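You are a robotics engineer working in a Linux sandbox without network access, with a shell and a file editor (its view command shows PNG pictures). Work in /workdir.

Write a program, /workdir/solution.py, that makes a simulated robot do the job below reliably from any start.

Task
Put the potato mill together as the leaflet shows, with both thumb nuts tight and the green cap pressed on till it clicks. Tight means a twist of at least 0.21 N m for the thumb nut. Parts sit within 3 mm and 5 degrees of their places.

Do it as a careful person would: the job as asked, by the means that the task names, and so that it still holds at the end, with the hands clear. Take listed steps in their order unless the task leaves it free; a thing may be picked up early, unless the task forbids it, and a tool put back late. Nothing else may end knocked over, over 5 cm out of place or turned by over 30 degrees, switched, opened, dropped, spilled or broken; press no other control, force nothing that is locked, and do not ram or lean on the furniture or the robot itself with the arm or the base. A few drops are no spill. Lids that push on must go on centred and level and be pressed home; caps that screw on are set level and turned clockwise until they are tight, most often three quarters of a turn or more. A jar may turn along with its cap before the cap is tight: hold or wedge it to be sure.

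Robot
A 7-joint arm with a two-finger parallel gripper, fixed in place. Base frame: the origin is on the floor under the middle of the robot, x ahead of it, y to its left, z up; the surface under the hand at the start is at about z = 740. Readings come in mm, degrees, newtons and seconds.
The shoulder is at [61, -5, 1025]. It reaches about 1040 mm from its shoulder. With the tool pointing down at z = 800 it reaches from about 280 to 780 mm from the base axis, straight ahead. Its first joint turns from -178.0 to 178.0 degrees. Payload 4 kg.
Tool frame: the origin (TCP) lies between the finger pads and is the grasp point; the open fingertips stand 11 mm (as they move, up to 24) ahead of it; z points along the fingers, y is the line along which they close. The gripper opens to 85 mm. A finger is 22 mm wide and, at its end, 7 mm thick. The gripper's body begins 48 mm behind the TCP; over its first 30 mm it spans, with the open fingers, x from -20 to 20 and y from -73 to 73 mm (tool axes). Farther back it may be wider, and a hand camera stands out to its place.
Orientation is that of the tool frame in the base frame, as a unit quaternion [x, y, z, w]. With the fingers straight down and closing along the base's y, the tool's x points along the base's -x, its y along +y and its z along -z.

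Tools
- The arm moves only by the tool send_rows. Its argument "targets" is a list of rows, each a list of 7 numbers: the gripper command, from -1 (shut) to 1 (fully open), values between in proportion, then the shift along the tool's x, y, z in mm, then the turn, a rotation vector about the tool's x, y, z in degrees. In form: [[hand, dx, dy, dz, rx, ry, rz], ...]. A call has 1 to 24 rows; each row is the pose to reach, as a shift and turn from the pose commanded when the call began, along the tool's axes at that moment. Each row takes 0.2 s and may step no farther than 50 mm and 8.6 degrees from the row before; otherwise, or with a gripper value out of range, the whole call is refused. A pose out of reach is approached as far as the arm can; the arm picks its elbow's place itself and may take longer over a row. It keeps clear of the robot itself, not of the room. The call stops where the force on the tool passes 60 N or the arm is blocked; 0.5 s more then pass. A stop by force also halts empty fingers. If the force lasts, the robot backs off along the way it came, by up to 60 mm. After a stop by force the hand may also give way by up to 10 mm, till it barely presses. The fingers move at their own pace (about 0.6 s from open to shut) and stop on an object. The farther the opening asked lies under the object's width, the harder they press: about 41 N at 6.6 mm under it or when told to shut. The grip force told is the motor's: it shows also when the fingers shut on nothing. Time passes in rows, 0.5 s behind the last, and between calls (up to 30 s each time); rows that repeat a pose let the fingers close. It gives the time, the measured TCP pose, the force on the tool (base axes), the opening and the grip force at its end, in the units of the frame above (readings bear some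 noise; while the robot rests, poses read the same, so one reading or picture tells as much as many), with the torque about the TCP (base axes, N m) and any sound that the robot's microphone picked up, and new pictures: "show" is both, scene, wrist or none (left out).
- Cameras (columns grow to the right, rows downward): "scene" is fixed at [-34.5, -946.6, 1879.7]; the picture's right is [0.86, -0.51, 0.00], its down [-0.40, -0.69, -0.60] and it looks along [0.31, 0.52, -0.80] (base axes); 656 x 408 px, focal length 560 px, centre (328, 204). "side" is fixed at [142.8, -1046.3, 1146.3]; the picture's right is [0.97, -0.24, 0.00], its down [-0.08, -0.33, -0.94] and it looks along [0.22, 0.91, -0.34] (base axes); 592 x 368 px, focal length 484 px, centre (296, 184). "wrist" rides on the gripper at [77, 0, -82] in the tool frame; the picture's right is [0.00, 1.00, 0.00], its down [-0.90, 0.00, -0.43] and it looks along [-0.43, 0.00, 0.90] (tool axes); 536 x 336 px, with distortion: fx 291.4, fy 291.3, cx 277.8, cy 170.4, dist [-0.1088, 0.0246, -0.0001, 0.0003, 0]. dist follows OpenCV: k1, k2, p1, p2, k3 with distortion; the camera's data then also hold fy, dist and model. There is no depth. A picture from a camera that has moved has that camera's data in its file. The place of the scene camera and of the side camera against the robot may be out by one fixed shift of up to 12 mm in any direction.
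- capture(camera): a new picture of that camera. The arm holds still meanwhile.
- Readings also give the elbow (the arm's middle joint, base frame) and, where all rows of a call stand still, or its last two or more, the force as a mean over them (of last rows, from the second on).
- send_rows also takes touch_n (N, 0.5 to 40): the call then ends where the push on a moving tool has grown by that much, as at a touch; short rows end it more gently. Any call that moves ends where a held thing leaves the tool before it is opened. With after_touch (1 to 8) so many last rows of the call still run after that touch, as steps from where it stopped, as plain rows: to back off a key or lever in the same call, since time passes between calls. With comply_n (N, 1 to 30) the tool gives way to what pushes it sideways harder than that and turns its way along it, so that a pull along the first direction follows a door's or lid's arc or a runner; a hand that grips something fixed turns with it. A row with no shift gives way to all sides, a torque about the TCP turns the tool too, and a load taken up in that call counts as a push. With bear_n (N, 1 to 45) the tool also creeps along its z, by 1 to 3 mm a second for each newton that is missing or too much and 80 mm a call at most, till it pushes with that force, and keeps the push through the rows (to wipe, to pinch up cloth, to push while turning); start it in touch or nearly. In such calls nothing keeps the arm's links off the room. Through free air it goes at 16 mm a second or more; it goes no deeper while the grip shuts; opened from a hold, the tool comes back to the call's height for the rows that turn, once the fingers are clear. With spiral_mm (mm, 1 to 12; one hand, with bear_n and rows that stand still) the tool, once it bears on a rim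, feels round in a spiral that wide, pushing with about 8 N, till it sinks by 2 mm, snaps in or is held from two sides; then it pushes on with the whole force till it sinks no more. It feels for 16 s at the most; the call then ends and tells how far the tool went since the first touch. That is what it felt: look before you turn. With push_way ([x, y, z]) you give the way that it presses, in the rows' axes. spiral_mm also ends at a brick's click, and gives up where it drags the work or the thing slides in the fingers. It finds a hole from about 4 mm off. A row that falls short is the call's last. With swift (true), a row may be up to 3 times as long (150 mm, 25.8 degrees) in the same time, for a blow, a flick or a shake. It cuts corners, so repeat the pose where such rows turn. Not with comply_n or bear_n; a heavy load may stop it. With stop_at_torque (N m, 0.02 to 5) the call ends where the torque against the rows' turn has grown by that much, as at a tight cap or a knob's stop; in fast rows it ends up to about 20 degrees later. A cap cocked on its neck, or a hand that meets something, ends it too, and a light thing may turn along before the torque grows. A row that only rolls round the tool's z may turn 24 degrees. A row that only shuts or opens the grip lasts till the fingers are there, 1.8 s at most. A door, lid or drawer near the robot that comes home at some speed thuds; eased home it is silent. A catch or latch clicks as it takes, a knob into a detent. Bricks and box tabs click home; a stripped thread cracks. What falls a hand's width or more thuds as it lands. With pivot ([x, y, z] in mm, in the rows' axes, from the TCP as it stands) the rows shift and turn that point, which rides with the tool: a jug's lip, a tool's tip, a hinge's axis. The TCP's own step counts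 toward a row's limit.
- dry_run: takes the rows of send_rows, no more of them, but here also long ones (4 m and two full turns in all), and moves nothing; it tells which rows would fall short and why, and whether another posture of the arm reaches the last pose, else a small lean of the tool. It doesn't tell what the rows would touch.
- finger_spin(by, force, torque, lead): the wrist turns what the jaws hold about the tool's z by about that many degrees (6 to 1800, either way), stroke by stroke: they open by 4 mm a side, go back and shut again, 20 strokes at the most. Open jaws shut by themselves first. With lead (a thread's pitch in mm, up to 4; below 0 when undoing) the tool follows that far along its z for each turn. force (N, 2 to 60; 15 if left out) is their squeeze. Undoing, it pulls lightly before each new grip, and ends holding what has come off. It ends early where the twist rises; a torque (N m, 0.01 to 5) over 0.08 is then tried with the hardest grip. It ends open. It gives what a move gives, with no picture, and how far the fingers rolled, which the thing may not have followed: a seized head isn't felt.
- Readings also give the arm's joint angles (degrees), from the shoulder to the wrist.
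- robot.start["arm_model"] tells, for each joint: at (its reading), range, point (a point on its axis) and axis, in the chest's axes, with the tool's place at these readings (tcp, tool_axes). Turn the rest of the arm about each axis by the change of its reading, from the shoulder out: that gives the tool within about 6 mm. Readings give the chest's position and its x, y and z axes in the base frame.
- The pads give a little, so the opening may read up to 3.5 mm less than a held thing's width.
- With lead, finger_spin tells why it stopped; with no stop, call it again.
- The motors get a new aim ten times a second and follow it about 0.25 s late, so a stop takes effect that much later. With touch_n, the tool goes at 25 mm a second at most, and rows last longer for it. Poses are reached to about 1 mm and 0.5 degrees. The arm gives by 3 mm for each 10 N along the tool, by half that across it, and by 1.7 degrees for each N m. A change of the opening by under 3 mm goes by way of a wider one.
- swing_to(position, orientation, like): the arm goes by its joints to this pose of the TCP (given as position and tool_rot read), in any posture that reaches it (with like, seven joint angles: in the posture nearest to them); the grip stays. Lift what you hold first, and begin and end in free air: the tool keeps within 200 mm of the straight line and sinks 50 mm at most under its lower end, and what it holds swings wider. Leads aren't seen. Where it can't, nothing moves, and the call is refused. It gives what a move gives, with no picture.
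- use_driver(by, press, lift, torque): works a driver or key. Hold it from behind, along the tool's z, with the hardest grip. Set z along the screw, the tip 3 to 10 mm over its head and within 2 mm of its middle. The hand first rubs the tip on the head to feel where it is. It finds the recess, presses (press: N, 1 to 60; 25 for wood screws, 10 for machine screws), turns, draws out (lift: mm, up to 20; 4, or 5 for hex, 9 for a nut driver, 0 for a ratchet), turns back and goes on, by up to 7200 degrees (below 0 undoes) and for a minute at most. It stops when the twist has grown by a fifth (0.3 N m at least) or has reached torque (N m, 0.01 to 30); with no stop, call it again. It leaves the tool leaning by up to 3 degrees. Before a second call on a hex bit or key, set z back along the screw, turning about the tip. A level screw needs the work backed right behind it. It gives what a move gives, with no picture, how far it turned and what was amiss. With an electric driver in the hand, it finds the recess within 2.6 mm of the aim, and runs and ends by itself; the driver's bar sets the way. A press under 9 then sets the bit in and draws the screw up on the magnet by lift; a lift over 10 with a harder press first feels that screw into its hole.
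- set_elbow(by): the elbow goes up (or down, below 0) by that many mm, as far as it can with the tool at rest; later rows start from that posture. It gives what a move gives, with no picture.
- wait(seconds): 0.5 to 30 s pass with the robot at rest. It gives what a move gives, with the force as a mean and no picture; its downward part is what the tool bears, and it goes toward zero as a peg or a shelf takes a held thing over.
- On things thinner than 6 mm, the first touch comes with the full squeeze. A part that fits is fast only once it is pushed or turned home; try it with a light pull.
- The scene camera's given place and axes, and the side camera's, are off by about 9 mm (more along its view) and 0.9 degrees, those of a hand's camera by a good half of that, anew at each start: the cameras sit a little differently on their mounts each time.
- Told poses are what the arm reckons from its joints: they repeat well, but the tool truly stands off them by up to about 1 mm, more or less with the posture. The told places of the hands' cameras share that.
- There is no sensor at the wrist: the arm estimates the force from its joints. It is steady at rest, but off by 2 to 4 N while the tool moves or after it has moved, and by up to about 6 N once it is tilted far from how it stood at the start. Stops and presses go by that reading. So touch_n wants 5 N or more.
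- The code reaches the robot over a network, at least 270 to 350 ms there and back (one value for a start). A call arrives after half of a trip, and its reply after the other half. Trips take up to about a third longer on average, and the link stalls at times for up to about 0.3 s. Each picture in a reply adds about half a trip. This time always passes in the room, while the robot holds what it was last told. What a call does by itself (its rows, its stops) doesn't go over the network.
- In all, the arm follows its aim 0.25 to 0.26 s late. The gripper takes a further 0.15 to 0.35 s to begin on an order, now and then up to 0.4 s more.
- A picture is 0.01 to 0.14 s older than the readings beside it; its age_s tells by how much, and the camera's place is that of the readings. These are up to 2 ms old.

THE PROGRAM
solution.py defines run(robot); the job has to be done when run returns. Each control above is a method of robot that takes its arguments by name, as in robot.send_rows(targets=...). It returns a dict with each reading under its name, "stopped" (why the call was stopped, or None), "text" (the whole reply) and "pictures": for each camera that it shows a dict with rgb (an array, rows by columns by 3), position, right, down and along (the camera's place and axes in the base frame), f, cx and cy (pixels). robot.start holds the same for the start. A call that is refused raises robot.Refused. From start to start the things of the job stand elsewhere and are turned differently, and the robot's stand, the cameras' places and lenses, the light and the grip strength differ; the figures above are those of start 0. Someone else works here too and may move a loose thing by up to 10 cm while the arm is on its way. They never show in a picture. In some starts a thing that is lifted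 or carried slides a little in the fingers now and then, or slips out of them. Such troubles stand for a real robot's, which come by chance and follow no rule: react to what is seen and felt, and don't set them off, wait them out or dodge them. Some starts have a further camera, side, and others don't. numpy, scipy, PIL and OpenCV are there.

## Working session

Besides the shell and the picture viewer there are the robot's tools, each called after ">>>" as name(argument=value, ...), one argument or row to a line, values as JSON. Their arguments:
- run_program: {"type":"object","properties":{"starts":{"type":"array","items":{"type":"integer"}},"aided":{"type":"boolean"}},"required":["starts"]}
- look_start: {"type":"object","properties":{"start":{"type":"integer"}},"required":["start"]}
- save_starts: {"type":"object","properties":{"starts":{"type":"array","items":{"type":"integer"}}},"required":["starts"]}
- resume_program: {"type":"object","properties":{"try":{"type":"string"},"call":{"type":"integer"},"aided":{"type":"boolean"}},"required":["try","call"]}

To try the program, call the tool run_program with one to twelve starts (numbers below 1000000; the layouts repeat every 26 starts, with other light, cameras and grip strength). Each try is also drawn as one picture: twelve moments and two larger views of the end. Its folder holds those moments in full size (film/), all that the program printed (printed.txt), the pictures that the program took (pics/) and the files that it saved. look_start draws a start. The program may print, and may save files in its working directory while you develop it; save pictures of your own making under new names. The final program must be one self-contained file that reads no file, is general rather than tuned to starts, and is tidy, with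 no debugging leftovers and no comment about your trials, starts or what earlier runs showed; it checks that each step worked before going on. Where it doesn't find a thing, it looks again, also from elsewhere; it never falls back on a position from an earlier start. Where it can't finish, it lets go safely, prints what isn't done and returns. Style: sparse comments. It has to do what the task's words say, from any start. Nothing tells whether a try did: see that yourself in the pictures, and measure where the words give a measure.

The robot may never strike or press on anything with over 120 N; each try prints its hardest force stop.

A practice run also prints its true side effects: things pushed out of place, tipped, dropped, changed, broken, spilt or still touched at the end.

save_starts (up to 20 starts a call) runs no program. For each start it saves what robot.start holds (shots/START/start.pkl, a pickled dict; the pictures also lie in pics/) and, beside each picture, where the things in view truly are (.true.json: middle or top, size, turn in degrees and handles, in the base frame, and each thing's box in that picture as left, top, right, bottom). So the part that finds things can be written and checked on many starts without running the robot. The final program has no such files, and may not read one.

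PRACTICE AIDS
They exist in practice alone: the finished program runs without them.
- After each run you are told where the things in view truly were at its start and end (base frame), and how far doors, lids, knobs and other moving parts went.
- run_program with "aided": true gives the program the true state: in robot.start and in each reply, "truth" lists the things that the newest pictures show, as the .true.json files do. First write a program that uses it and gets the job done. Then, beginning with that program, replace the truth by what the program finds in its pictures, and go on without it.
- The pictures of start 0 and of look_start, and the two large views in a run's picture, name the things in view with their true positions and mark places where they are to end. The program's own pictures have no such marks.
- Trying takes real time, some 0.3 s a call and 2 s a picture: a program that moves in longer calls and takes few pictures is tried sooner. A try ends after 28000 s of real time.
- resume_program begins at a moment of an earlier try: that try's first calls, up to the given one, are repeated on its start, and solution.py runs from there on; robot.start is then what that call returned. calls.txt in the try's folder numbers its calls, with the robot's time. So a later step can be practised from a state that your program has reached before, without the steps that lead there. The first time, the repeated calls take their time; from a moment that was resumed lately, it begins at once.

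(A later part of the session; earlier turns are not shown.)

```bash
cd /workdir; cat src/a_geom.py src/b_parts.py
```

```text
"""Assembles the potato mill. Lengths are in mm, angles in degrees, poses are 4x4 matrices."""
import collections
import copy
import itertools

import cv2
import numpy as np
from scipy import ndimage
from scipy.spatial import ConvexHull
from scipy.spatial.transform import Rotation

X, Y, Z = np.eye(3)
norm = np.linalg.norm


class Failed(Exception):
    pass


# ---------------------------------------------------------------- geometry

def unit(v):
    v = np.asarray(v, float)
    return v / (norm(v, axis=-1, keepdims=True) + 1e-12)


def turn(vec):
    return cv2.Rodrigues(np.radians(np.asarray(vec, float)))[0]


def turn_of(R):
    return Rotation.from_matrix(R).as_rotvec(degrees=True)


def rx(a):
    return turn([a, 0, 0])


def ry(a):
    return turn([0, a, 0])


def rz(a):
    return turn([0, 0, a])


def pose(p=(0, 0, 0), R=None):
    T = np.eye(4)
    T[:3, 3] = p
    if R is not None:
        T[:3, :3] = R
    return T


def inv(T):
    return pose(-T[:3, :3].T @ T[:3, 3], T[:3, :3].T)


def apply(T, P):
    return np.asarray(P, float) @ T[:3, :3].T + T[:3, 3]


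def shifted(T, d):
    return pose(d) @ T


def nudged(T, x):
    """T shifted by x[:3] and turned about its own origin by x[3:], in the outer axes."""
    return pose(T[:3, 3] + x[:3], turn(x[3:]) @ T[:3, :3])


def swung(T, point, vec):
    """T turned about a point."""
    return pose(point, turn(vec)) @ pose(-point) @ T


def bearing(v):
    return np.degrees(np.arctan2(v[1], v[0]))


def angle(a, b):
    return np.degrees(np.arccos(np.clip(unit(a) @ unit(b), -1, 1)))


def wrap(a, period=360):
    return (a + period / 2) % period - period / 2


def align(a, b):
    """The smallest turn that takes direction a to b."""
    axis = np.cross(a, b)
    return turn(unit(axis if norm(axis) > 1e-9 else np.cross(a, [.6, .8, 0])) * angle(a, b))


def spread(length, step, most=400):
    n = int(np.clip(length / step, 1, most))
    return (np.arange(n) + .5) / n


class Lathe:
    """A profile of (radius, height) points, turned about an upright axis."""

    def __init__(self, profile, x=0, y=0):
        p = np.array(profile, float)
        self.a, self.b, self.at = p[:-1], p[1:], x * X + y * Y
        way = unit(self.b - self.a)
        sharp = (way * np.roll(way, 1, 0)).sum(1) < .9
        self.rings = [r for r in np.vstack([self.a[sharp], p[-1:][:int(any(p[0] != p[-1]))]]) if r[0] > 0]
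        rise = np.where(self.b[:, 1] == self.a[:, 1], .005, self.b[:, 1] - self.a[:, 1])
        self.rise, self.slope = rise, (self.b[:, 0] - self.a[:, 0]) / rise

    def blocks(self, P, D, far):
        P = P - self.at
        r, k = self.a[:, 0] + self.slope * (P[:, 2:] - self.a[:, 1]), self.slope * D[:, 2:]
        a = (D[:, :2] ** 2).sum(1)[:, None] - k * k + 1e-12
        b = (P[:, :2] * D[:, :2]).sum(1)[:, None] - r * k
        disc = b * b - a * ((P[:, :2] ** 2).sum(1)[:, None] - r * r)
        t = (-b + np.sqrt(abs(disc)) * np.array([1, -1])[:, None, None]) / a
        s = (P[:, 2:] + t * D[:, 2:] - self.a[:, 1]) / self.rise
        return ((disc > 0) & (t > .4) & (t < far[:, None]) & (s >= 0) & (s <= 1)).any((0, 2))

    def edges(self, eye, step):
        P, T = [], []
        for r, z in self.rings:
            t = 2 * np.pi * spread(2 * np.pi * r, step, 70)
            P.append(np.c_[r * np.cos(t), r * np.sin(t), z + 0 * t])
            T.append(np.c_[-np.sin(t), np.cos(t), 0 * t])
        e = eye - self.at
        for a, b, k in zip(self.a, self.b, self.slope):
            c = (a[0] + k * (e[2] - a[1])) / (norm(e[:2]) + 1e-9)
            if abs(c) < .99 and norm(b - a) > step:
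                s = a + (b - a) * spread(norm(b - a), step, 30)[:, None]
                for t in np.arctan2(e[1], e[0]) + np.arccos(c) * np.array([1, -1]):
                    M = np.array([[np.cos(t), np.sin(t), 0], Z])
                    P.append(s @ M)
                    T.append(np.tile(unit(b - a) @ M, (len(s), 1)))
        return np.vstack(P) + self.at, np.vstack(T)

    def skin(self, step):
        out = []
        for a, b in zip(self.a, self.b):
            for r, z in np.linspace(a, b, int(norm(b - a) / step) + 2):
                t = 2 * np.pi * spread(2 * np.pi * r, min(step, r + .1))
                out.append(np.c_[r * np.cos(t), r * np.sin(t), z + 0 * t])
        return np.vstack(out) + self.at

    def covers(self, P):
        r = norm((P - self.at)[:, :2], axis=1)
        z = np.r_[self.a[:, 1], self.b[:, 1]]
        return (r < self.a[:, 0].max() - .2) & (P[:, 2] > z.min() - .1) & (P[:, 2] < z.max() + .1)


class Box:
    def __init__(self, centre, size, R=None, rounding=0):
        self.T, self.half, self.rounding = pose(centre, R), np.array(size) / 2, rounding

    def local(self, P):
        return (P - self.T[:3, 3]) @ self.T[:3, :3]

    def blocks(self, P, D, far):
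        P, D = self.local(P), D @ self.T[:3, :3] + 1e-12
        half = self.half - .45 * self.rounding
        t0, t1 = (-half - P) / D, (half - P) / D
        return np.minimum(np.maximum(t0, t1).min(1), far) > np.maximum(np.minimum(t0, t1).max(1), 0) + .2

    def edges(self, eye, step):
        P, T = [], []
        for i, u, v in itertools.product(range(3), (-1, 1), (-1, 1)):
            s = 2 * spread(2 * self.half[i], step, 40) - 1
            edge = np.roll(np.c_[s, u + 0 * s, v + 0 * s], i, 1) * (self.half - self.rounding)
            if self.rounding:
                out = unit(np.cross(np.eye(3)[i], self.local(eye) - edge))
                facing = np.sign(out * np.roll([0, u, v], i)).sum(1, keepdims=True)
                edge += self.rounding * out * np.trunc(facing / 2)
            P.append(edge)
            T.append(np.tile(self.T[:3, i], (len(s), 1)))
        return apply(self.T, np.vstack(P)), np.vstack(T)

    def skin(self, step):
        axes = [np.linspace(-h, h, int(2 * h / step) + 2) for h in self.half]
        P = np.stack(np.meshgrid(*axes), -1).reshape(-1, 3)
        return apply(self.T, P[(abs(P) > self.half - 1e-6).any(1)])

    def covers(self, P):
        return (abs(self.local(P)) < self.half + .1).all(1)

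    def gap(self, P):
        d = abs(self.local(P)) - self.half
        return norm(np.maximum(d, 0), axis=1) + np.minimum(d.max(1), 0)


class Shape:
    def __init__(self, *solids):
        self.solids = solids
        self.cloud = np.vstack([s.skin(5) for s in solids])
        self.middle = (self.cloud.min(0) + self.cloud.max(0)) / 2
        self.radius = norm(self.cloud - self.middle, axis=1).max()

    def hides(self, P, eye):
        return np.any([s.blocks(P, unit(eye - P), norm(eye - P, axis=1)) for s in self.solids], 0)

    def edges(self, eye, step):
        """Points and tangents of the edges and outlines that show from eye."""
        found = []
        for s in self.solids:
            P, T = s.edges(eye, step)
            keep = ~np.any([o.covers(P) & (o is not s) for o in self.solids], 0)
            found.append(np.c_[P, T][keep])
        found = np.vstack(found)
        found = found[~self.hides(found[:, :3], eye)]
        return found[:, :3], found[:, 3:]


def tube(outer, bore, height, bevel=1., x=0, z=0):
    top = z + height
    inside = [(bore, top - bevel), (bore, z + bevel)] if bevel else []
    return Lathe([(bore + bevel, z), (outer, z), (outer, top), (bore + bevel, top), *inside, (bore + bevel, z)], x)


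def rod(radius, low, high, x=0, y=0):
    return Lathe([(0, low), (radius, low), (radius, high), (0, high)], x, y)


# ---------------------------------------------------------------- the hand

DOWN = np.diag([-1., 1, -1])
CAMERA = pose([76.8, 0, -81.6], np.array([[0, 1, 0], [-.9026, 0, -.4303], [-.4303, 0, .9026]]).T)


def fingertip(width):
    return np.sqrt(57.15 ** 2 - (width / 2 - 5.2) ** 2) - 32.9


def hand_spans(width):
    """Lowest and highest corner of the boxes that hold the hand's +y half, fingers first."""
    y, z = width / 2, fingertip(width)
    return np.array([[(-11, y, z - 38), (11, y + 7.5, z)],
                     [(-7, y, z - 38), (7, y + 9, z - 14)],
                     [(-13, y, z - 50), (13, y + 15, z - 39)],
                     [(-21, y, z - 66), (21, y + 34, z - 47)],
                     [(-22, 0, -100), (22, 74, -47)],
                     [(-40, 0, -150), (40, 45, -73)],
                     [(-64, 0, -117), (103, 20, -73)],
                     [(28, 0, -167), (82, 48, -133)],
                     [(-50, 0, -350), (50, 50, -140)]], float)


def fingers(width):
    """What the hand camera sees of them."""
    pieces = [((3.7, -20.5), (23, 8, 35), 0), ((9, -27), (16, 9, 38), 0), ((8, -57), (30, 16, 38), 0),
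              ((30, -66), (28, 50, 20), -40)]
    return Shape(*[Box([0, k * (width / 2 + y), fingertip(width) + z], size, rx(k * slant))
                   for (y, z), size, slant in pieces for k in (1, -1)])


# ---------------------------------------------------------------- the parts

TABLE = 740.
POST = 94.
ROUND = [pose(R=rz(a)) for a in range(0, 360, 15)]
HALVES = [pose(), pose(R=rz(180))]
LEANS = (0, 12, -12, 24, -24, 36, -36, 48, -48)


class Grip:
    """The tool's pose on a part, with the fingertips `depth` beyond the point `at`."""

    def __init__(self, at, width, depth, lean=0, roll=0, yaw=0, cost=0., spare=14):
        R = rx(roll) @ ry(lean) @ DOWN
        self.T = pose(R=rz(yaw)) @ pose(at - R[:, 2] * (fingertip(width) - depth), R)
        self.at, self.width, self.open = rz(yaw) @ at, width, width + spare
        self.lean, self.cost = lean, cost + abs(wrap(lean, 180)) / 12

    def narrowed(self):
        """The same for tight places, with the fingers opened less and not as deep."""
        grip = copy.copy(self)
        grip.T, grip.open, grip.cost = self.T @ pose(-1.5 * Z), self.open - 7, self.cost + 7
        return grip


def grips_at(at, width, depth, yaws=(0,), leans=LEANS, **more):
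    """Grips at several leans, each with the fingers' lowest corner `depth` under `at`."""
    return [Grip(np.array(at, float), width, (depth - 11 * abs(np.sin(a))) / np.cos(a), np.degrees(a), yaw=yaw, **more)
            for a in np.radians(leans) for yaw in yaws]


def tipping_grips(height, width, yaws=(0,), leans=(45, -45)):
    """Slanted grips that clear the table whether the part stands or lies."""
    return [Grip(height * Z, width, -.5, lean, yaw=yaw, cost=2) for lean in leans for yaw in yaws]


def side_grips(height, width, depth, yaws=(0,), leans=LEANS[:5], cost=0):
    """Grips from above on a part that lies on its side."""
    return [Grip(height * Z, width, depth - abs(off) / 5.5, side + off, yaw=yaw, cost=cost + abs(off) / 12 - 5)
            for side in (90, -90) for off in leans for yaw in yaws]


def end_grips(length, width):
    """Grips on the two ends of a round part that lies on its side."""
    return [Grip(length / 2 * Z, length, width / 2 - up, roll=roll, cost=9 + up) for roll in (90, -90) for up in (3, 6)]


def sleeve_grips(length, width):
    height = length - min(10, .3 * length)
    return (grips_at(height * Z, width, 13) + tipping_grips(height, width) + side_grips(length / 2, width, 7)
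            + side_grips(length - 8, width, 7, leans=LEANS[:7], cost=9) + end_grips(length, width))


def knob_grips(height, width, depth, top):
    """For a squat part, which may also lie on its side or its head; the slanted ones just clear the table each way."""
    grips = grips_at(height * Z, width, depth) + side_grips(height, width, 7) + [Grip(height * Z, width, 2.5, 180)]
    for lean in (36, 45, 54, 126, 135, 144):
        sin, cos = np.sin(np.radians(lean)), abs(np.cos(np.radians(lean)))
        reach = (width / 2 - 1.8 - 11 * cos) / sin
        up = 1.8 + 11 * sin + reach * cos
        grips += [Grip((up if lean < 90 else top - up) * Z, width, reach, k * lean, cost=2) for k in (1, -1)]
    return grips + end_grips(top, width)


def rim_grips(radius, height, slant, yaws=(0,), cost=0):
    return [g for k in (1, -1) for g in grips_at([0, k * radius, height], 3, 11, k * np.array(yaws), LEANS[:7],
                                                 roll=-k * slant, cost=cost, spare=17)]


# Colour tests on the logs of brightness (l), red over green (a) and green over blue (b), all 0 for the table.
TINTS = {
    "red": lambda l, a, b: (a > .25) & (b < .45 * a),
    "green": lambda l, a, b: a < -.12,
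    "brass": lambda l, a, b: (b > .18) & (a < .55 * b) | (l > .2) & (a < .01) & (b > .05),
    "cream": lambda l, a, b: (b > .08) & (b < .42) & (a < .68 * b) & (l > -1.4),
    "wood": lambda l, a, b: (a > .14) & (b > .8 * a) & (b < 1.9 * a),
    "black": lambda l, a, b: (l < -.65) & (a < .2 - .08 * l) & (b < .15 - .08 * l) | (l < -2) & (a < .75),
    "grey": lambda l, a, b: (abs(a) < .15) & (abs(b) < .09) & (l > -1.6),
    "paper": lambda l, a, b: (b > .025) & (b < .12) & (l > -.6),
}


class Kind:
    """`turns` are the poses that leave a part looking the same, `rests` the tilts (about x) at which it can lie."""

    def __init__(self, name, tint, shape, turns=(pose(),), grips=(), rests=(), flips=False, roll=0):
        self.name, self.tint, self.shape, self.turns, self.roll = name, tint, shape, turns, roll
        self.grips = [*grips, *(g.narrowed() for g in grips)]
        self.height, self.rests = shape.cloud[:, 2].max(), (0, *rests)
        self.flips = [pose(), pose(self.height * Z, rx(180))][:1 + flips]

    def lying(self, spot, tilt, yaw):
        """The pose with the part's middle over a spot on a surface."""
        R = rz(yaw) @ rx(tilt) @ rz(self.roll * (tilt != 0))
        return pose(spot - R @ self.shape.middle * [1, 1, 0] - (self.shape.cloud @ R[2]).min() * Z, R)

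    def yaws(self, tilt, step):
        if tilt % 180 == 0 and self.turns is ROUND:
            return [0]
        same = len(self.flips) > 1 or tilt % 180 == 0 and self.turns is HALVES
        return np.arange(0, 180 if same else 360, step)


FINE = range(0, 180, 10)
BASE = Kind("base", "red", Shape(
    Box(11 * Z, [234.5, 139.5, 14], rounding=3.7), tube(50, 46.3, 6.3, 0, z=18), rod(2, 0, 4),
    *[Lathe([(4, 18), (4, 160), (3, 162), (0, 162)], x) for x in (POST, -POST)]), HALVES)
BLACK = Kind("black sleeve", "black", Shape(tube(10, 4.4, 60)), ROUND, sleeve_grips(60, 20), [90], True)
CREAM = Kind("cream sleeve", "cream", Shape(tube(10, 4.4, 52)), ROUND, sleeve_grips(52, 20), [90], True)
COLLAR = Kind("brass collar", "brass", Shape(tube(11.25, 6.2, 24)), ROUND, sleeve_grips(24, 22.4), [90], True)
BOWL = Kind("bowl", "grey", Shape(
    Lathe([(0, 0), (41, 0), (57, 28.6), (60, 52), (57.5, 52), (54.3, 29.4), (38.8, 3.3), (0, 3.3)])),
    ROUND, rim_grips(57.8, 45, 7.3), [180])
HOPPER = Kind("hopper", "grey", Shape(
    Lathe([(39.5, 0), (50, 0), (50, 10), (69, 52), (65.5, 52), (47.8, 10), (47.8, 4), (39.5, 4), (39.5, 0)]),
    *[s for k in (1, -1) for s in (tube(13, 4.7, 8, 1.2, k * POST), Box([k * 68, 0, 4], [36, 20, 8]))]),
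    HALVES, rim_grips(64, 45, 24, (45, 60))  # These keep an ear in the camera's view.
    + rim_grips(64, 45, 24, (-30, 30), 1.5) + rim_grips(64, 45, 24, (-60, -45, -15, 0, 15), 4))
SIEVE = Kind("sieve disc", "grey", Shape(tube(46, 4.4, 3, 0), tube(11, 4.4, 16, 1.6, z=3)), ROUND,
             grips_at(13 * Z, 22, 8))
SPINDLE = Kind("spindle", "grey", Shape(
    Lathe([(0, 0), (3, 0), (4, 2), (4, 16.3), (0, 16.3)]), rod(11.9, 16.3, 28.2), rod(5.9, 28.2, 69.5),
    Box(76.4 * Z, [7.8, 7.8, 13.8]), Lathe([(0, 83.3), (3, 83.3), (3, 93.5), (2.1, 95), (0, 95)]),
    *[Box([k * 27.5, 0, 13.3], [28.2, 29.4, 2.3], rx(k * 42.4)) for k in (1, -1)]),
    HALVES, grips_at(55 * Z, 12, 13, FINE) + tipping_grips(41, 12, FINE[7:12], (45, -45, 51, -51))
    + side_grips(43, 12, 6, FINE[7:12]) + side_grips(57, 12, 4, FINE[7:12]), [97.8], roll=-2)
BRIDGE = Kind("bridge", "red", Shape(
    tube(17, 6.6, 12, 1.8),
    *[s for k in (1, -1) for s in (tube(14, 4.5, 12, 1.8, k * POST), Box([k * 48, 0, 6], [72, 17, 12]))]),
    HALVES, grips_at([42, 0, 6], 17, 4) + grips_at([-42, 0, 6], 17, 4, cost=2)
    + grips_at(6 * Z, 34, 4, (30, -30, 45, -45), cost=4), flips=True)
NUT = Kind("thumb nut", "brass", Shape(tube(8.5, 4.3, 4.4, 0), tube(14.6, 4.3, 10.6, z=4.4)), ROUND,
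           knob_grips(10, 29, 7, 15), [180, 90])
CRANK = Kind("crank", "grey", Shape(
    Box(7 * Z, [21.5, 21.5, 14]), Box(14.1 * Z, [9.7, 9.7, .1]), Box(5 * Z, [104, 12, 10]), rod(10.7, 0, 17, -52),
    Lathe([(0, 0), (8.8, 0), (8.8, 14), (6.3, 26), (10.9, 39.5), (6, 50), (0, 50)], 52)),
    grips=grips_at(7 * Z, 21.5, 5) + grips_at(7 * Z, 21.5, 5, (180,), cost=1.5)
    + [Grip(rz(-a) @ [52, 0, 39.5], 21.8, 0, lean, yaw=a, cost=22) for a in (90, -90) for lean in (38, -38, 52, -52)]
    + [g for roll in (90, -90) for g in grips_at(7 * Z, 14, 7, (0, 180), LEANS[:5], roll=roll, cost=2)],
    rests=[90, -90])
CAP = Kind("cap", "green", Shape(Lathe([(0, 12), (3.2, 12), (3.2, 0), (9.85, 0), (9.85, 15), (8.5, 17), (4, 18), (0, 18)])),
           ROUND, knob_grips(9, 20, 6.5, 18), [180, 90])
STAND = Kind("parts stand", "wood", Shape(
    Box(5 * Z, [200, 125, 10]), Lathe([(9.5, 10), (9.5, 23), (4.4, 23), (4.4, 10)], -44.5, -27),
    *[rod(3.4, 10, 32, x, 37.5) for x in (-75, -25, 25, 75)]))
LEAFLET = Kind("leaflet", "paper", Shape(
    Box([0, -19, 132.7], [420, 3, 301], rx(-29)), Box([0, -27.3, 121.4], [408, .1, 264.5], rx(-29)),
    Box([152.7, -73.5, 38.8], [93, .1, 55.5], rx(-29)), Box([0, 45, 65], [4, 100, 130])))


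# The height of the surfaces on which other things can lie.
DECKS = {STAND: 10, BRIDGE: 12, BASE: 18, BOWL: 3.3, SIEVE: 3}


class Thing:
    def __init__(self, kind, T):
        self.kind, self.shape, self.T, self.placed = kind, kind.shape, T, False

    def cloud(self):
        return apply(self.T, self.shape.cloud)

    def middle(self):
        return apply(self.T, self.shape.middle)

    def neighbours(self, things):
        return [(t.shape, t.T) for t in things
                if t is not self and norm(t.middle() - self.middle()) < t.shape.radius + self.shape.radius + 90]

    def upright(self):
        return max((self.T @ F)[2, 2] for F in self.kind.flips) > .9

    def leeway(self, mm):
        """How far each shift and turn may be off for a thing at rest."""
        return [mm, mm, 0, 0, 0, 0 if self.kind.turns is ROUND and abs(self.T[2, 2]) > .99 else mm]
```

```bash
cd /workdir; cat src/c_view.py src/d_plan.py
```

```text
# ---------------------------------------------------------------- pictures and model fitting

class View:
    """One picture. `told` is the camera's pose as read, `mount` the correction found for it."""

    def __init__(self, pic, mount=None):
        self.rgb = cv2.GaussianBlur(np.asarray(pic["rgb"], np.float32), (0, 0), .6)
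        R = Rotation.from_matrix(np.c_[pic["right"], pic["down"], pic["along"]]).as_matrix()
        self.told = pose(pic["position"], R)
        self.T = self.told if mount is None else self.told @ mount
        self.f = np.array([pic["f"], pic.get("fy", pic["f"])])
        self.centre = np.array([pic["cx"], pic["cy"]])
        self.dist = np.array(pic.get("dist", np.zeros(5)))
        self.size = np.array(self.rgb.shape[1::-1])
        self.blockers = []

    def pixels(self, P, T=None):
        C = apply(inv(self.T if T is None else T), P)
        xy = np.clip(C[..., :2] / np.maximum(C[..., 2:], 1), -1.6, 1.6)
        x, y, (k1, k2, p1, p2) = xy[..., :1], xy[..., 1:], self.dist[:4]
        r = x * x + y * y
        xy = xy * (1 + k1 * r + k2 * r * r + 2 * (p1 * y + p2 * x)) + r * [p2, p1]
        return xy * self.f + self.centre

    def inside(self, uv, margin=3):
        return ((uv > margin) & (uv < self.size - 1 - margin)).all(-1)

    def sample(self, image, uv):
        if not uv.size:
            return np.zeros(uv.shape[:-1] + image.shape[2:])
        out = cv2.remap(image, np.float32(uv).reshape(len(uv), -1, 2), None, cv2.INTER_LINEAR,
                        borderMode=cv2.BORDER_REPLICATE)
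        return out.reshape(uv.shape[:-1] + image.shape[2:])

    def clear(self):
        """1 where the fingers leave the picture free."""
        mask = np.ones(self.rgb.shape[:2], np.float32)
        for shape, T in self.blockers:
            for solid in shape.solids:
                cv2.fillConvexPoly(mask, cv2.convexHull(np.int32(self.pixels(apply(T, solid.skin(20))))), 0)
        return mask

    def shows(self, P, others=()):
        ok = self.inside(self.pixels(P))
        for shape, T in [*self.blockers, *others]:
            if ok.any():
                ok[ok] = ~shape.hides(apply(inv(T), P[ok]), apply(inv(T), self.T[:3, 3]))
        return ok

    def outline(self, shape, T, others=(), spacing=2.5):
        """Visible edge points of a shape (in its own frame) and their normals in the picture."""
        eye = apply(inv(T), self.T[:3, 3])
        P, way = shape.edges(eye, spacing * norm(eye - shape.middle) / self.f[0])
        keep = self.shows(apply(T, P), others)
        P, way = P[keep], way[keep]
        d = self.pixels(apply(T, P + .1 * way)) - self.pixels(apply(T, P))
        return P, unit(d) @ [[0, 1], [-1, 0]]

    def match(self, shape, T, reach, others=()):
        """For each edge point, the picture's edge within `reach` pixels of it and its weight."""
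        P, n = self.outline(shape, T, others)
        uv = self.pixels(apply(T, P))
        s = np.arange(-np.ceil(reach) - 1, np.ceil(reach) + 1.1, .5)
        line = uv[:, None] + s[:, None] * n[:, None]
        side = (n @ [[0, 1], [-1, 0]])[:, None]
        rgb = sum(self.sample(self.rgb, line + k * side) for k in (-1, 0, 1)) / 3
        g = norm(rgb[:, 2:] - rgb[:, :-2], axis=2)
        lo, mid, hi = g[:, :-2], g[:, 1:-1], g[:, 2:]
        contrast = mid / np.sqrt(rgb[:, 2:-2].sum(2) + 30)
        strength = np.where((mid >= lo) & (mid > hi) & (contrast > .17), contrast / (contrast + .5), 0)
        i = np.arange(len(P)), (strength * np.exp(-(s[2:-2] / reach) ** 2)).argmax(1)
        off = s[2:-2][i[1]] + .25 * (hi[i] - lo[i]) / np.maximum(2 * mid[i] - lo[i] - hi[i], 1e-6)
        return P, n, uv + np.clip(off, -reach - 1, reach + 1)[:, None] * n, strength[i]

    def support(self, shape, T, others=(), tolerance=1.):
        """How many edge points show, and how many of them the picture bears out."""
        P, n, uv, w = self.match(shape, T, 2, others)
        near = abs(((self.pixels(apply(T, P)) - uv) * n).sum(1)) < tolerance
        return np.array([len(P), (near & (w > 0)).sum()])


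def descend(misfit, x, weight, leeway, scale):
    """Robust Gauss-Newton steps; each x stays near 0 as far as its leeway says."""
    for _ in range(2):
        r = misfit(x)
        J = np.stack([(misfit(x + d) - r) / .01 for d in .01 * np.eye(len(x))], 1)
        for _ in range(2):
            w = weight / (1 + (r / scale) ** 2)
            step = -np.linalg.solve(J.T * w @ J + np.diag(leeway ** -2.), J.T @ (w * r) + x / leeway ** 2)
            x, r = x + step, r + J @ step
    return x


def fit(shape, T, views, leeway, reaches=(3, 2, 1.5, 1.2), others=(), frame=np.eye(3)):
    """Moves T onto the edges. `leeway` is that of each shift and turn in `frame` (0: fixed)."""
    leeway = np.array(leeway, float)
    axes = np.kron(np.eye(2), frame)[:, leeway > 0]
    x = np.zeros(axes.shape[1])
    for reach in reaches:
        seen = [(v, *v.match(shape, nudged(T, axes @ x), reach, others)) for v in views]

        def misfit(x):
            M = nudged(T, axes @ x)
            return np.hstack([((v.pixels(apply(M, P)) - uv) * n).sum(1) for v, P, n, uv, _ in seen])

        x = descend(misfit, x, np.hstack([s[4] for s in seen]), leeway[leeway > 0], .4 * reach)
    return nudged(T, axes @ x)


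def calibrate(views, things, mount, reaches):
    """Adjusts the hand camera's mount and the things' places together, so that all views agree."""
    def posed(i, x):
        dx, dy, yaw = x[6 + 3 * i:9 + 3 * i]
        return nudged(things[i].T, np.array([dx, dy, 0, 0, 0, yaw]))

    x = np.zeros(6 + 3 * len(things))
    leeway = np.array([4, 4, 4, .7, .7, .7] + [8, 8, 4] * len(things))
    for reach in reaches:
        seen = [(v, i, *v.match(t.shape, posed(i, x), reach)) for v in views for i, t in enumerate(things)
                if v.inside(v.pixels(t.middle()), -60)]

        def misfit(x):
            M, T = mount @ nudged(np.eye(4), x[:6]), [posed(i, x) for i in range(len(things))]
            return np.hstack([((v.pixels(apply(T[i], P), v.told @ M) - uv) * n).sum(1) for v, i, P, n, uv, _ in seen])

        x = descend(misfit, x, np.hstack([s[-1] for s in seen]), leeway, .4 * reach)
        for v in views:
            v.T = v.told @ mount @ nudged(np.eye(4), x[:6])
    for i, t in enumerate(things):
        t.T = posed(i, x)
    return mount @ nudged(np.eye(4), x[:6])


# ---------------------------------------------------------------- reach and clearance

SHOULDER = np.array([60, 0, 1025.])
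UPPER_ARM, FOREARM, WRIST = 420.8, 314.3, 309.5
MAST = np.array([-55, 167, 0.])
TRUNK = np.vstack([rod(50, 740, 1100).skin(12) + SHOULDER * X, rod(36, 740, 1500).skin(12) + MAST])
APPROACH = 60


def forward(q):
    """Elbow, wrist and tool pose at joint angles q."""
    R = rz(q[0]) @ ry(q[1])
    elbow = SHOULDER + UPPER_ARM * R[:, 2]
    R = R @ rz(-q[2]) @ ry(q[3])
    wrist = elbow + FOREARM * R[:, 2]
    R = R @ rz(-q[4]) @ ry(q[5]) @ rz(180 - q[6])
    return elbow, wrist, pose(wrist + WRIST * R[:, 2], R)


def mast_gap(elbow, wrist):
    s = np.linspace(0, 1, 12)[:, None]
    P = np.vstack([SHOULDER + s * (elbow - SHOULDER), elbow + s * (wrist - elbow)])
    return norm((P - MAST)[:, :2], axis=1).min()


def posture(T):
    """Elbow-up joint angles for a tool pose, the elbow swung aside only for the mast; None if out of reach."""
    W = T[:3, 3] - WRIST * T[:3, 2] - SHOULDER
    if not 255 < norm(W) < 727:
        return None
    ahead = bearing(W)
    for j1 in np.arange(min(ahead, 95), min(ahead, 95) - 31, -5):
        a, b, c = rz(-j1) @ W
        k = (UPPER_ARM ** 2 + a * a + b * b + c * c - FOREARM ** 2) / (2 * UPPER_ARM * np.hypot(a, c))
        if k > .999:
            return None
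        j2 = 90 - np.degrees(np.arctan2(c, a) + np.arccos(k))
        elbow = SHOULDER + UPPER_ARM * (rz(j1) @ ry(j2))[:, 2]
        if mast_gap(elbow, SHOULDER + W) < 100:
            continue
        f = ry(-j2) @ [a, b, c] - UPPER_ARM * Z
        j3, j4 = -bearing(f), angle(f, Z)
        M = (rz(j1) @ ry(j2) @ rz(-j3) @ ry(j4)).T @ T[:3, :3] @ rz(180)
        sign = 1 if M[0, 2] > 0 else -1
        q = np.array([j1, j2, j3, j4, -bearing(sign * M[:2, 2]), sign * angle(M[:, 2], Z),
                      -bearing(sign * M[2, :2] * [-1, 1])])
        return q if abs(q[2]) < 85 and abs(q[5]) < 112 and abs(q[6]) < 135 else None


def strain(T):
    """How awkward a tool pose is for the arm."""
    q = posture(T)
    if q is None:
        return np.inf
    return (abs(q[6]) / 90) ** 3 + (q[4] / 50) ** 2 + np.clip(28 - q[5], 0, 30) / 5 + max(0, 28 - q[3]) / 5


def hand_gap(T, width, cloud, sweep=0, margin=4):
    """The least distance of the hand from the table and the cloud, less a margin for all but the fingers."""
    spans = hand_spans(width)
    spans[:, 0, 2] -= sweep
    extra = np.r_[0, 1, np.full(len(spans) - 2, margin)]
    up = T[2, :3]
    table = (np.minimum(spans[:, 0] * up, spans[:, 1] * up)[:, ::2].sum(1) - spans[:, 1, 1] * abs(up[1])
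             + T[2, 3] - TABLE - extra).min()
    P = apply(inv(T), cloud)
    P[:, 1] = abs(P[:, 1])
    P = P[(P[:, 1] < 110) & (abs(P[:, 0] - 20) < 120) & (P[:, 2] < 55), None]
    d = np.maximum(spans[:, 0] - P, P - spans[:, 1])
    gaps = norm(np.maximum(d, 0), axis=2) + np.minimum(d.max(2), 0) - extra
    return gaps.min(initial=30) if table > .8 else -9


def backed(T, by):
    return T @ pose(-by * Z)


def between(A, B, s):
    return pose(A[:3, 3] + s * (B[:3, 3] - A[:3, 3]), A[:3, :3] @ turn(s * turn_of(A[:3, :3].T @ B[:3, :3])))


def steps(A, B, shift, spin):
    n = int(max(norm(B[:3, 3] - A[:3, 3]) / shift, norm(turn_of(A[:3, :3].T @ B[:3, :3])) / spin)) + 1
    return [between(A, B, (i + 1) / n) for i in range(n)]


class Room:
    """What the hand has to keep clear of while it handles `thing`."""

    def __init__(self, things, thing=None):
        self.cloud = np.vstack([TRUNK] + [t.cloud() for t in things if t is not thing])
        free = [t.cloud() for t in things] + [t.T[:3, 3] + 270 * S[:3, 0] for t in things if t.kind is BASE for S in ROUND]
        self.sides = ConvexHull(np.vstack([TRUNK] + free)[:, :2]).equations if things else np.zeros((1, 3))

    def near(self, p):
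        return self.cloud[norm(self.cloud - p, axis=1) < 420]

    def overhang(self, T):
        """How far the hand stands out over the area that the things show to be free of walls."""
        P = apply(T, [(103, 0, -95), (-64, 0, -95), (0, 74, -70), (0, -74, -70), (50, 0, -350), (-50, 0, -350),
                      (0, 50, -350), (0, -50, -350)])
        return max(0, (P[:, :2] @ self.sides[:, :2].T + self.sides[:, 2]).max())

    def gap(self, T, width, load=None):
        """`load` is a carried thing, posed in the tool's frame."""
        gap = hand_gap(T, width, self.cloud)
        if load:
            box = Box(load.shape.middle, np.ptp(load.shape.cloud, axis=0))
            gap = min(gap, box.gap(apply(inv(T @ load.T), self.cloud)).min())
        return gap

    def line_gap(self, A, B, width, load):
        path = steps(A, B, 20, 8)
        return min(self.gap(T, width, load) for T in path) if all(posture(T) is not None for T in path) else -99

    def free_spots(self, kind, outline):
        """The roomiest spots of the table within an outline of places where things have stood."""
        sides = ConvexHull(outline[:, :2]).equations
        xs, ys = (np.arange(a, b, 30) for a, b in zip(outline.min(0)[:2], outline.max(0)[:2]))
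        spots = [np.array([x, y, TABLE]) for x in xs for y in ys if (sides @ [x, y, 1]).max() < -kind.shape.radius]
        tall = .6 * np.minimum(self.cloud[:, 2] - TABLE, 150)

        def worth(p):
            free = (norm((self.cloud - p)[:, :2], axis=1) - tall).min() - kind.shape.radius
            return min(free, 70) - abs(norm((p - SHOULDER)[:2]) - 500) / 6 if free > 5 else -np.inf

        chosen = []
        for p in sorted(spots, key=worth, reverse=True):
            if len(chosen) < 3 and worth(p) > -np.inf and all(norm(p - c) > 80 for c in chosen):
                chosen.append(p)
        return chosen

    def aloft(self, T, width, load, height):
        """A pose over T, drawn in towards the robot if need be, with hand and load above `height`."""
        low = apply(T @ load.T, load.shape.cloud)[:, 2].min() if load else T[2, 3] - 30
        if low > height:
            return T
        inward, best = unit((SHOULDER - T[:3, 3]) * [1, 1, 0]), (-np.inf, T)
        for pull in (0, 25, -25, 50, -50, 80, 120, 160, 210):
            up = shifted(T, (height - low) * Z + pull * inward)
            gap = self.line_gap(T, up, width, load)
            best = max(best, (min(gap, 12) - abs(pull) / 60, up), key=lambda b: b[0])
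            if gap > 12:
                break
        return best[1]


def cheapest(options, limit, penalty):
    """The best of (cost, value) options once penalty(value) is added, if under the limit."""
    best = None
    for cost, value in sorted(options, key=lambda o: o[0]):
        if cost >= limit:
            break
        cost += penalty(value)
        if cost < limit:
            limit, best = cost, (cost, value)
    return best


Plan = collections.namedtuple("Plan", "cost thing grip start goal release")


def plan_transfer(thing, goals, rise, room, slide=0, shunned=()):
    """The best grip, and the part's poses before and after, to bring it down from `rise` over one of the goals.

    The part may be let go up to `slide` above its goal. Returns None if no grip serves for both ends.
    """
    kind, best, limit = thing.kind, None, 60
    starts = [thing.T @ F @ S for F in kind.flips for S in kind.turns]
    at_start, at_goal = room.near(thing.T[:3, 3]), room.near(goals[0][:3, 3])

    def crowding(T, gap):
        return np.inf if gap < .4 else np.interp(gap, [0, 2, 7, 20], [24, 14, 3, 0]) + max(0, room.overhang(T) - 50) / 8

    def facing(poses):
        """Those at which the hand comes from above, with the fingers about level."""
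        return [P for P in poses if P[2, :3] @ grip.T[:3, 2] < -.55 and abs(P[2, :3] @ grip.T[:3, 1]) < .45]

    def pick_penalty(start):
        T = start @ grip.T
        if any(norm(T - S) < 3 and norm((T - S)[:3, :3]) < .1 for S in shunned):
            return np.inf
        if posture(backed(T, APPROACH)) is None or posture(shifted(T, 35 * Z)) is None:
            return np.inf
        gap = hand_gap(T, grip.open, at_start, APPROACH)
        if -3 < gap < .4:
            return 16 + crowding(T, hand_gap(T, grip.open, at_start, APPROACH, 1))
        return crowding(T, gap)

    def release_height(goal):
        for up in np.arange(0, slide + 1, 8):
            gap = min(hand_gap(shifted(goal @ grip.T, h * Z), grip.open, at_goal, 20) for h in (up, up + 25))
            if gap > (2 if up + 8 > slide else 6):
                return up, gap
        return 0, -1

    def place_penalty(goal):
        up, gap = release_height(goal)
        return up / 16 + crowding(goal @ grip.T, gap) + strain(shifted(goal @ grip.T, rise * Z))

    for grip in sorted(kind.grips, key=lambda g: g.cost):
        if grip.cost >= limit:
            break
        if not facing(starts) or not facing(goals):
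            continue
        if hand_gap(shifted(grip.T, 2000 * Z), grip.open, kind.shape.cloud + 2000 * Z, APPROACH) < 1:
            continue
        pick = cheapest([(strain(S @ grip.T), S) for S in facing(starts)], limit - grip.cost, pick_penalty)
        place = pick and cheapest([(strain(G @ grip.T), G) for G in facing(goals)], limit - grip.cost - pick[0],
                                  place_penalty)
        if place:
            limit = grip.cost + pick[0] + place[0]
            best = Plan(limit, thing, grip, pick[1], place[1], release_height(place[1])[0])
    return best


def plan_setting_down(thing, spot, room, shunned=()):
    """Ways to bring a part to a spot on the table: standing, or else lying so that it can be stood up from there."""
    kind = thing.kind
    choices = [[kind.lying(spot, 0, yaw) for yaw in range(0, 360, 15)]]
    if not thing.upright():
        homeward = bearing(SHOULDER - spot) + 90
        choices += [[kind.lying(spot, tilt, homeward + yaw) @ S for S in kind.turns]
                    for tilt in kind.rests[:0:-1] for yaw in (0, 50, -50, 100, -100)]
    return filter(None, (plan_transfer(thing, goals, 35, room, 0, shunned) for goals in choices))


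def hemmed(thing, things, shunned=()):
    """What it costs just to take a part up and put it back."""
    plan = plan_transfer(thing, [thing.T @ S for S in thing.kind.turns], 35, Room(things, thing), 0, shunned)
    return plan.cost if plan else np.inf


def plan_stroke(nut, room):
    """The widest swing of the hand round a nut, as a grip and its tool poses in the tightening sense."""
    cloud, options = room.near(nut.T[:3, 3]), []
    for grip in nut.kind.grips[:7]:
        ring = [nut.T @ pose(R=rz(-a)) @ grip.T for a in range(0, 360, 8)]
        costs = np.array([strain(T) if hand_gap(T, grip.open, cloud) > 1.5 else np.inf for T in ring])
        stride = 1 if grip.lean else 2
        for first, length in itertools.product(range(len(ring)), range(3, 12)):
            run = (first + np.arange(stride * length + 1)) % len(ring)
            if costs[run].max() < 5:
                options.append((len(run) - abs(grip.lean) / 4 - costs[run].mean(), grip, [ring[i] for i in run[::stride]]))
    if not options:
        raise Failed("the hand has no room to turn it")
    return max(options, key=lambda o: o[0])[1:]
```

```bash
cd /workdir; cat src/e_arm.py src/f_find.py
```

```text
# ---------------------------------------------------------------- moving the arm

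class Arm:
    def __init__(self, robot):
        self.robot, self.asked, self.mount, self.bias = robot, 85, np.eye(4), np.zeros(3)
        self.loaded, self.gripped, self.heard = False, 0, ""
        self.note(robot.start)

    def note(self, reply):
        """Takes in a reply's readings and returns why the call was stopped, if it was."""
        self.reply, self.q, self.width = reply, np.array(reply["joint angles"]), reply["gripper_width"]
        self.T = pose(reply["position"] + self.bias, Rotation.from_quat(reply["tool_rot"]).as_matrix())
        self.heard += "".join(line for line in reply["text"].splitlines() if line.startswith("heard"))
        if self.loaded and (self.width < max(1, self.gripped - 6) or "left the tool" in (reply["stopped"] or "")):
            self.loaded = False
            raise Failed("it slipped out of the fingers")
        return reply["stopped"]

    def send(self, path, origin=None, widths=None, **options):
        """Sends poses as rows. `origin` is the pose last commanded, where that is known."""
        moves = inv(self.T if origin is None else origin) @ path
        rows = [np.r_[np.clip(width / 42.5 - 1, -1, 1), M[:3, 3], turn_of(M[:3, :3])].round(4).tolist()
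                for M, width in zip(moves, widths or itertools.repeat(self.asked))]
        try:
            return self.note(self.robot.send_rows(targets=rows, show="none", **options))
        except self.robot.Refused as why:
            raise Failed(f"a move was refused: {why}")

    def move(self, T, step=35, spin=7.5, **options):
        """Goes straight to T, easing in at the end."""
        for _ in range(12):
            path = steps(self.T, T, step, spin)
            if len(path) < 24:
                return self.send(path[:-1] + [between(([self.T] + path)[-2], T, .7), T], **options)
            stopped = self.send(path[:22], **options)
            if stopped:
                return stopped
        return "it makes no headway"

    def set_fingers(self, width):
        self.asked, self.loaded = width, False
        self.send([self.T])

    def check(self, stopped, T):
        if stopped and norm(self.T[:3, 3] - T[:3, 3]) > 10:
            raise Failed(f"the arm was stopped: {stopped}")

    def swing(self, T):
        q = posture(T)
        if q is None:
            raise Failed("a pose is out of reach")
        try:
            self.check(self.note(self.robot.swing_to(position=(T[:3, 3] - self.bias).tolist(), like=q.tolist(),
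                                                     orientation=Rotation.from_matrix(T[:3, :3]).as_quat().tolist())), T)
        except self.robot.Refused:
            for P in [forward(j)[2] for j in np.linspace(self.q, q, 5)[1:-1]] + [T]:
                self.check(self.move(P), P)

    def travel(self, T, room, load=None):
        """Goes to T over the top of things, or straight if it is near and the way is clear."""
        def clear(a, b):
            return a is not None and all(room.gap(forward(q)[2], self.width, load) > 18
                                         for q in np.linspace(a, b, 25)[1:-1])

        over = None
        if len(steps(self.T, T, 35, 7.5)) > 4 or room.line_gap(self.T, T, self.width, load) < 8:
            for height in (125, 170, 205, 250, 295, 350):
                up, end = (room.aloft(P, self.width, load, TABLE + height) for P in (self.T, T))
                if posture(end) is None:
                    continue
                over = end
                if clear(posture(up), posture(end)) or height > 290:
                    if up is not self.T and posture(up) is not None:
                        self.check(self.move(up, 25 if load else 35), up)
                    if clear(self.q, posture(end)):
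                        break
            self.swing(T if over is None else over)
        if over is not T:
            self.check(self.move(T), T)

    def look(self):
        view = View(self.robot.capture(camera="wrist")["pictures"]["wrist"], self.mount)
        offset = (view.told @ inv(CAMERA))[:3, 3] - self.T[:3, 3]
        self.bias, self.T = self.bias + offset, shifted(self.T, offset)
        view.blockers = [(fingers(self.width), self.T)]
        return view

    def viewpoint(self, target, eye, twist, room):
        """A tool pose that aims the camera at the target from about `eye`, the last joint near `twist`."""
        def penalty(T):
            return np.inf if room.gap(T, self.width) < 25 or room.overhang(T) > 60 else 0

        options = []
        for pull in (0, 50, 100, 160, 230, -50, -100):
            at = eye - pull * unit((eye - SHOULDER) * [1, 1, 0])
            for roll in range(0, 360, 15):
                T = pose(at, align(Z, target - at) @ rz(roll)) @ inv(CAMERA)
                cost = strain(T) + abs(pull) / 12
                if cost < np.inf:
                    options.append((cost + abs(posture(T)[6] - twist) / 15, T))
        best = cheapest(options, 99, penalty)


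# ---------------------------------------------------------------- finding things

def share(counts):
    return counts[1] / (counts[0] + 5)


def blurred(image, sigma):
    return cv2.GaussianBlur(np.float32(image), (0, 0), sigma)


def grown(mask, size):
    return cv2.dilate(np.float32(mask), np.ones((size, size)))


def edge_field(view):
    """Each pixel's edge direction as a double-angle vector, of length near 1 on a clear edge."""
    root = np.sqrt(view.rgb + 8)
    gx, gy = cv2.Sobel(root, -1, 1, 0), cv2.Sobel(root, -1, 0, 1)
    power = (gx * gx + gy * gy).sum(2)
    field = np.dstack([(gx * gx - gy * gy).sum(2), 2 * (gx * gy).sum(2)])
    return field / (power + 1.5 + 8 * np.median(power))[..., None]


def scan(shape, poses, fields, axes, span, step):
    """Slides each pose over a grid along the axes; returns (score, pose) where it best meets the edges."""
    ticks = np.arange(-(span // step), span // step + 1) * step
    grid = np.array(list(itertools.product(ticks, repeat=len(axes))))
    found = []
    for T in poses:
        score = np.zeros(len(grid))
        for view, field in fields:
            P, n = view.outline(shape, T, spacing=np.clip(shape.radius / 10, 3, 8))
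            P = apply(T, P)
            slopes = np.stack([(view.pixels(P + a) - view.pixels(P - a)).ravel() / 2 for a in axes])
            seen = view.sample(field, view.pixels(P) + (grid @ slopes).reshape(len(grid), -1, 2))
            score += seen[..., 0] @ (n[:, 0] ** 2 - n[:, 1] ** 2) + seen[..., 1] @ (2 * n.prod(1)) - .1 * len(P)
        found.append((score.max(), shifted(T, grid[score.argmax()] @ axes)))
    return sorted(found, key=lambda f: -f[0])


def footprint(thing, ground, margin):
    ij = ((thing.cloud() - ground[0, 0]) / 3).round().astype(int)[:, :2]
    ij = ij[((ij >= 0) & (ij < len(ground))).all(1)]
    mask = np.zeros(ground.shape[:2])
    mask[ij[:, 1], ij[:, 0]] = 1
    return grown(mask, margin) > 0


def clash(a, b):
    """Whether two things would be in one place. The sieve's holes look like the edges of any grey part."""
    if b.kind is LEAFLET:
        x, y, z = apply(inv(b.T), a.cloud()).T
        return ((abs(x) < 210) & (y > .55 * z - 97)).any()
    if b.kind is SIEVE and a.kind.tint == "grey":
        return norm((a.middle() - b.middle())[:2]) < 48
    return norm(a.middle() - b.middle()) < 16


class Search:
    """Looks for things in a set of pictures, within `reach` of a place on the table."""

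    def __init__(self, views, place, reach):
        self.views, self.place, self.reach = views, np.r_[place[:2], TABLE], reach
        logs = {v: np.log(blurred(v.rgb, .6) + 4) @ np.float32([[0, 1, 0], [1, -1, 1], [0, 0, -1]]) for v in views}
        lit = {v: np.median(c[c[..., 0] > np.percentile(c[..., 0], 65)], 0) for v, c in logs.items()}
        white = np.median(list(lit.values()), 0)
        self.colours = {v: np.moveaxis(c - [lit[v][0], *white[1:]], 2, 0) for v, c in logs.items()}
        self.edges = {v: edge_field(v) for v in views}

    def tinted(self, view, kind):
        return TINTS[kind.tint](*self.colours[view])

    def seeds(self, kind, things, deck=None):
        """Spots on the table or a deck where the views agree on a patch of the kind's colour, the likeliest first."""
        centre, reach = self.place, min(self.reach, 420) if kind is LEAFLET else self.reach
        if deck:
            centre, reach = deck.middle() * [1, 1, 0] + (deck.cloud()[:, 2].min() + DECKS[deck.kind]) * Z, 180
        ticks = np.arange(-max(reach, 180), max(reach, 180), 3.)
        ground = centre + np.dstack([*np.meshgrid(ticks, ticks), np.zeros([len(ticks)] * 2)])
        total, weight = np.zeros((2, *ground.shape[:2]))
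        for view in self.views:
            mask, sharp = self.tinted(view, kind), norm(self.edges[view], axis=2) > .5
            if kind is LEAFLET:
                mask = blurred(sharp, 12) > .25
            elif kind.tint == "grey":
                mask = mask * grown(sharp, 3)
            uv = view.pixels(ground + (120 if kind is LEAFLET else min(kind.height / 2, 15)) * Z)
            seen = view.inside(uv) * view.sample(view.clear(), uv)
            total += seen * np.sqrt(view.sample(blurred(mask, 1), uv))
            weight += seen
        agreed = (total / (weight + .5)) ** 2
        for t in things:
            if t.kind is LEAFLET:
                P = apply(inv(t.T), ground)
                agreed[(P[..., 1] > -95) & (abs(P[..., 0]) < 215) | (P[..., 1] > 70)] = 0
            elif t.kind.tint == kind.tint or t.shape.radius < 40 or kind is LEAFLET:
                agreed[footprint(t, ground, 3)] = 0
        size = np.sqrt(np.ptp(kind.shape.cloud, axis=0)[:2].prod()) / 8
        blobs = blurred(agreed, size) - blurred(agreed, 2.5 * size)
        peaks = (blobs == ndimage.maximum_filter(blobs, int(3 * size))) & (blobs > .012)
        peaks &= (norm(ground - self.place, axis=2) < self.reach + 30) & (norm(ground[..., :2], axis=2) > 150)
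        if deck:
            peaks &= footprint(deck, ground, 9)
        return ground[peaks][np.argsort(-blobs[peaks])]

    def best_views(self, P, things):
        others = [(t.shape, t.T) for t in things]
        around = P + 25 * np.array([X, -X, Y, -Y, Z])
        shown = {v: v.shows(around, others).mean() ** 2 / norm(v.T[:3, 3] - P) for v in self.views}
        return sorted((v for v in self.views if shown[v]), key=shown.get)[-4:]

    def judge(self, thing, views, things):
        """Edge points in view, and those of them that lie on an edge of the thing's colour."""
        counts = np.zeros(2)
        for view in views:
            P, n, uv, w = view.match(thing.shape, thing.T, 2, thing.neighbours(things))
            near = abs(((view.pixels(apply(thing.T, P)) - uv) * n).sum(1)) < 1.1
            counts += len(P), view.sample(grown(self.tinted(view, thing.kind), 7), uv) @ (near & (w > 0))
        return counts

    def fields(self, kind, spot, blur, things):
        """The best views of a spot, each with its edges of the kind's colour blurred by so many mm."""
        return [(v, blurred(self.edges[v] * grown(self.tinted(v, kind), 7)[..., None],
                            blur * v.f[0] / norm(v.T[:3, 3] - spot))) for v in self.best_views(spot + 15 * Z, things)]

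    def candidate(self, kind, seed, things):
        radius, plane = kind.shape.radius, np.array([X, Y])
        step = np.clip(radius / 20, 2, 6)
        fields, found = self.fields(kind, seed, .7 * step, things), [(-np.inf, 0, Thing(kind, pose()))]
        for tilt in kind.rests if fields else ():
            poses = [kind.lying(seed, tilt, yaw) for yaw in kind.yaws(tilt, 100 * step / radius)]
            poses = [T for T in poses if kind is not LEAFLET or T[:3, 1] @ seed > 0]
            T = scan(kind.shape, poses, fields, plane, 12 + .6 * radius, step)[0][1]
            for fine in (3, 1.5) if radius > 110 else ():
                fields = self.fields(kind, T[:3, 3], .7 * fine, things) or fields
                poses = [T @ pose(R=rz(a * fine / 2.5 + flip)) for a in range(-6, 7) for flip in (0, 180)[:1 + (kind is STAND)]]
                T = scan(kind.shape, poses, fields, plane, 10 * fine, fine)[0][1]
            found.append(self.settle(Thing(kind, T), [f[0] for f in fields], things))
        return max(found, key=lambda f: f[0])

    def askew(self, guess, things):
        """Like `candidate`, for a part near a guess that may have come to rest against other things."""
        kind, T, middle = guess.kind, guess.T, pose(guess.shape.middle)
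        fine = np.clip(kind.shape.radius / 25, 1.3, 2.5)
        for most, swing, step in ((3.2, 13, 1.8 * fine), (1.5, 10, 1.4 * fine), (1.5, 5, fine)):
            fields = self.fields(kind, (T @ middle)[:3, 3], .7 * step, things)
            if len(fields) < 2:
                return -np.inf, 0, guess
            turns = [v for v in itertools.product(range(-3, 4), range(-3, 4), [0] if kind.turns is ROUND else [-1, 0, 1])
                     if norm(v[:2]) < most]
            poses = [T @ middle @ pose(R=turn(swing * np.array(v))) @ inv(middle) for v in turns]
            T = scan(kind.shape, poses, fields, np.eye(3), 5 * step, step)[0][1]
        views, leeway = [f[0] for f in fields], [3, 3, 3, 4, 4, 4]
        found = [self.settle(Thing(kind, T), views, things, leeway)]
        if kind in (CAP, NUT):
            over = found[0][2].T @ middle @ pose(R=rx(180)) @ inv(middle)
            found += [self.settle(Thing(kind, shifted(over, h * over[:3, 2])), views, things, leeway) for h in (-3, 0, 3)]
        evidence, support, thing = max(found, key=lambda f: f[0])
        return .85 * evidence if thing.cloud()[:, 2].min() > TABLE - 4 else -np.inf, support - .06, thing

    def perched(self, kind, seat, rise, things):
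        """Like `candidate`, for a part that has dropped on to what it goes on, at any turn and height."""
        poses = [shifted(seat @ pose(R=rz(a)), h * Z) for a in kind.yaws(0, 4) for h in np.arange(2, rise + 6, 9)]
        fields = self.fields(kind, seat[:3, 3] + rise * Z, 1.5, things)
        if len(fields) < 2:
            return -np.inf, 0, None
        thing = Thing(kind, scan(kind.shape, poses, fields, Z[None], 4.5, 1.5)[0][1])
        level = self.settle(thing, [f[0] for f in fields], things, [2, 2, 2, 2, 2, 3])
        return max(level, self.askew(Thing(kind, shifted(seat, 4 * Z)), things), key=lambda f: f[0])

    def settle(self, thing, views, things, leeway=None):
        """Fits a thing to the views; returns the evidence for it, the share of its edges found, and the thing."""
        others = thing.neighbours(things)
        thing.T = fit(thing.shape, thing.T, views, leeway or thing.leeway(5), (4, 2.5, 1.5), others)
        counts = self.judge(thing, views, things)
        if thing.kind.grips and len(views) > 1 and .4 < share(counts) < .7:
            slanted = Thing(thing.kind, fit(thing.shape, thing.T, views, [3, 3, 2, 4, 4, 4], (4, 2.5, 1.5), others))
            better = self.judge(slanted, views, things)
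            if share(better) > max(share(counts) + .15, .72):
                thing.T, counts = slanted.T, better
        return (counts[1] - .45 * counts[0]) / max(len(views), 2), share(counts), thing

    def holds(self, thing, things):
        """Whether a thing is still about where it was, as far as the views tell. Its pose is made exact."""
        views = self.best_views(thing.middle() + 10 * Z, [t for t in things if t is not thing and not t.placed])
        if len(views) < 2:
            return True
        _, support, fitted = self.settle(Thing(thing.kind, thing.T), views, things=[t for t in things if t is not thing])
        if support > .6:
            thing.T = fitted.T
        return support > .45

    def find(self, wanted, things, least, fallen=False, guess=None):
        """Adds to `things` those of the wanted kinds that show with at least that much evidence.

        A guess from other pictures is more readily believed."""
        decks = [t for t in things if t.kind in DECKS and t.upright()
                 and norm((t.middle() - self.place)[:2]) < self.reach + t.shape.radius]
        seeds = [(kind, self.seeds(kind, things, deck)) for kind in dict.fromkeys(wanted)
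                 for deck in [None] + [d for d in decks if kind.shape.radius < 70 and d.kind.tint != kind.tint]]
        views = guess and self.best_views(guess.middle() + 10 * Z, things)
        found = [self.settle(Thing(guess.kind, guess.T), views, things), self.askew(guess, things)] if views else []
        for rank in range(10):
            fresh = [self.candidate(kind, spots[rank], things) for kind, spots in seeds if rank < len(spots)]
            found += fresh + [self.askew(f[2], things) for f in fresh if fallen and rank < 4 and .25 < f[1] < .8]
            missing, chosen = list(wanted), []
            for evidence, support, thing in sorted(found, key=lambda f: -f[0]):
                apart = not any(clash(thing, t) for t in things + [c[1] for c in chosen])
                expected = not thing.kind.grips or guess and norm(guess.middle() - thing.middle()) < 15
                floor = .5 if expected else .6 - min(.07, evidence / 500)
                if thing.kind in missing and evidence > least and support > floor and apart:
                    missing.remove(thing.kind)
                    chosen.append((support, thing))
            if not missing and rank >= len(wanted) - 1 and min(c[0] for c in chosen) > .8 - .025 * rank:
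                break
        self.found = found  # DEV
        things += [c[1] for c in chosen]
        return missing
```

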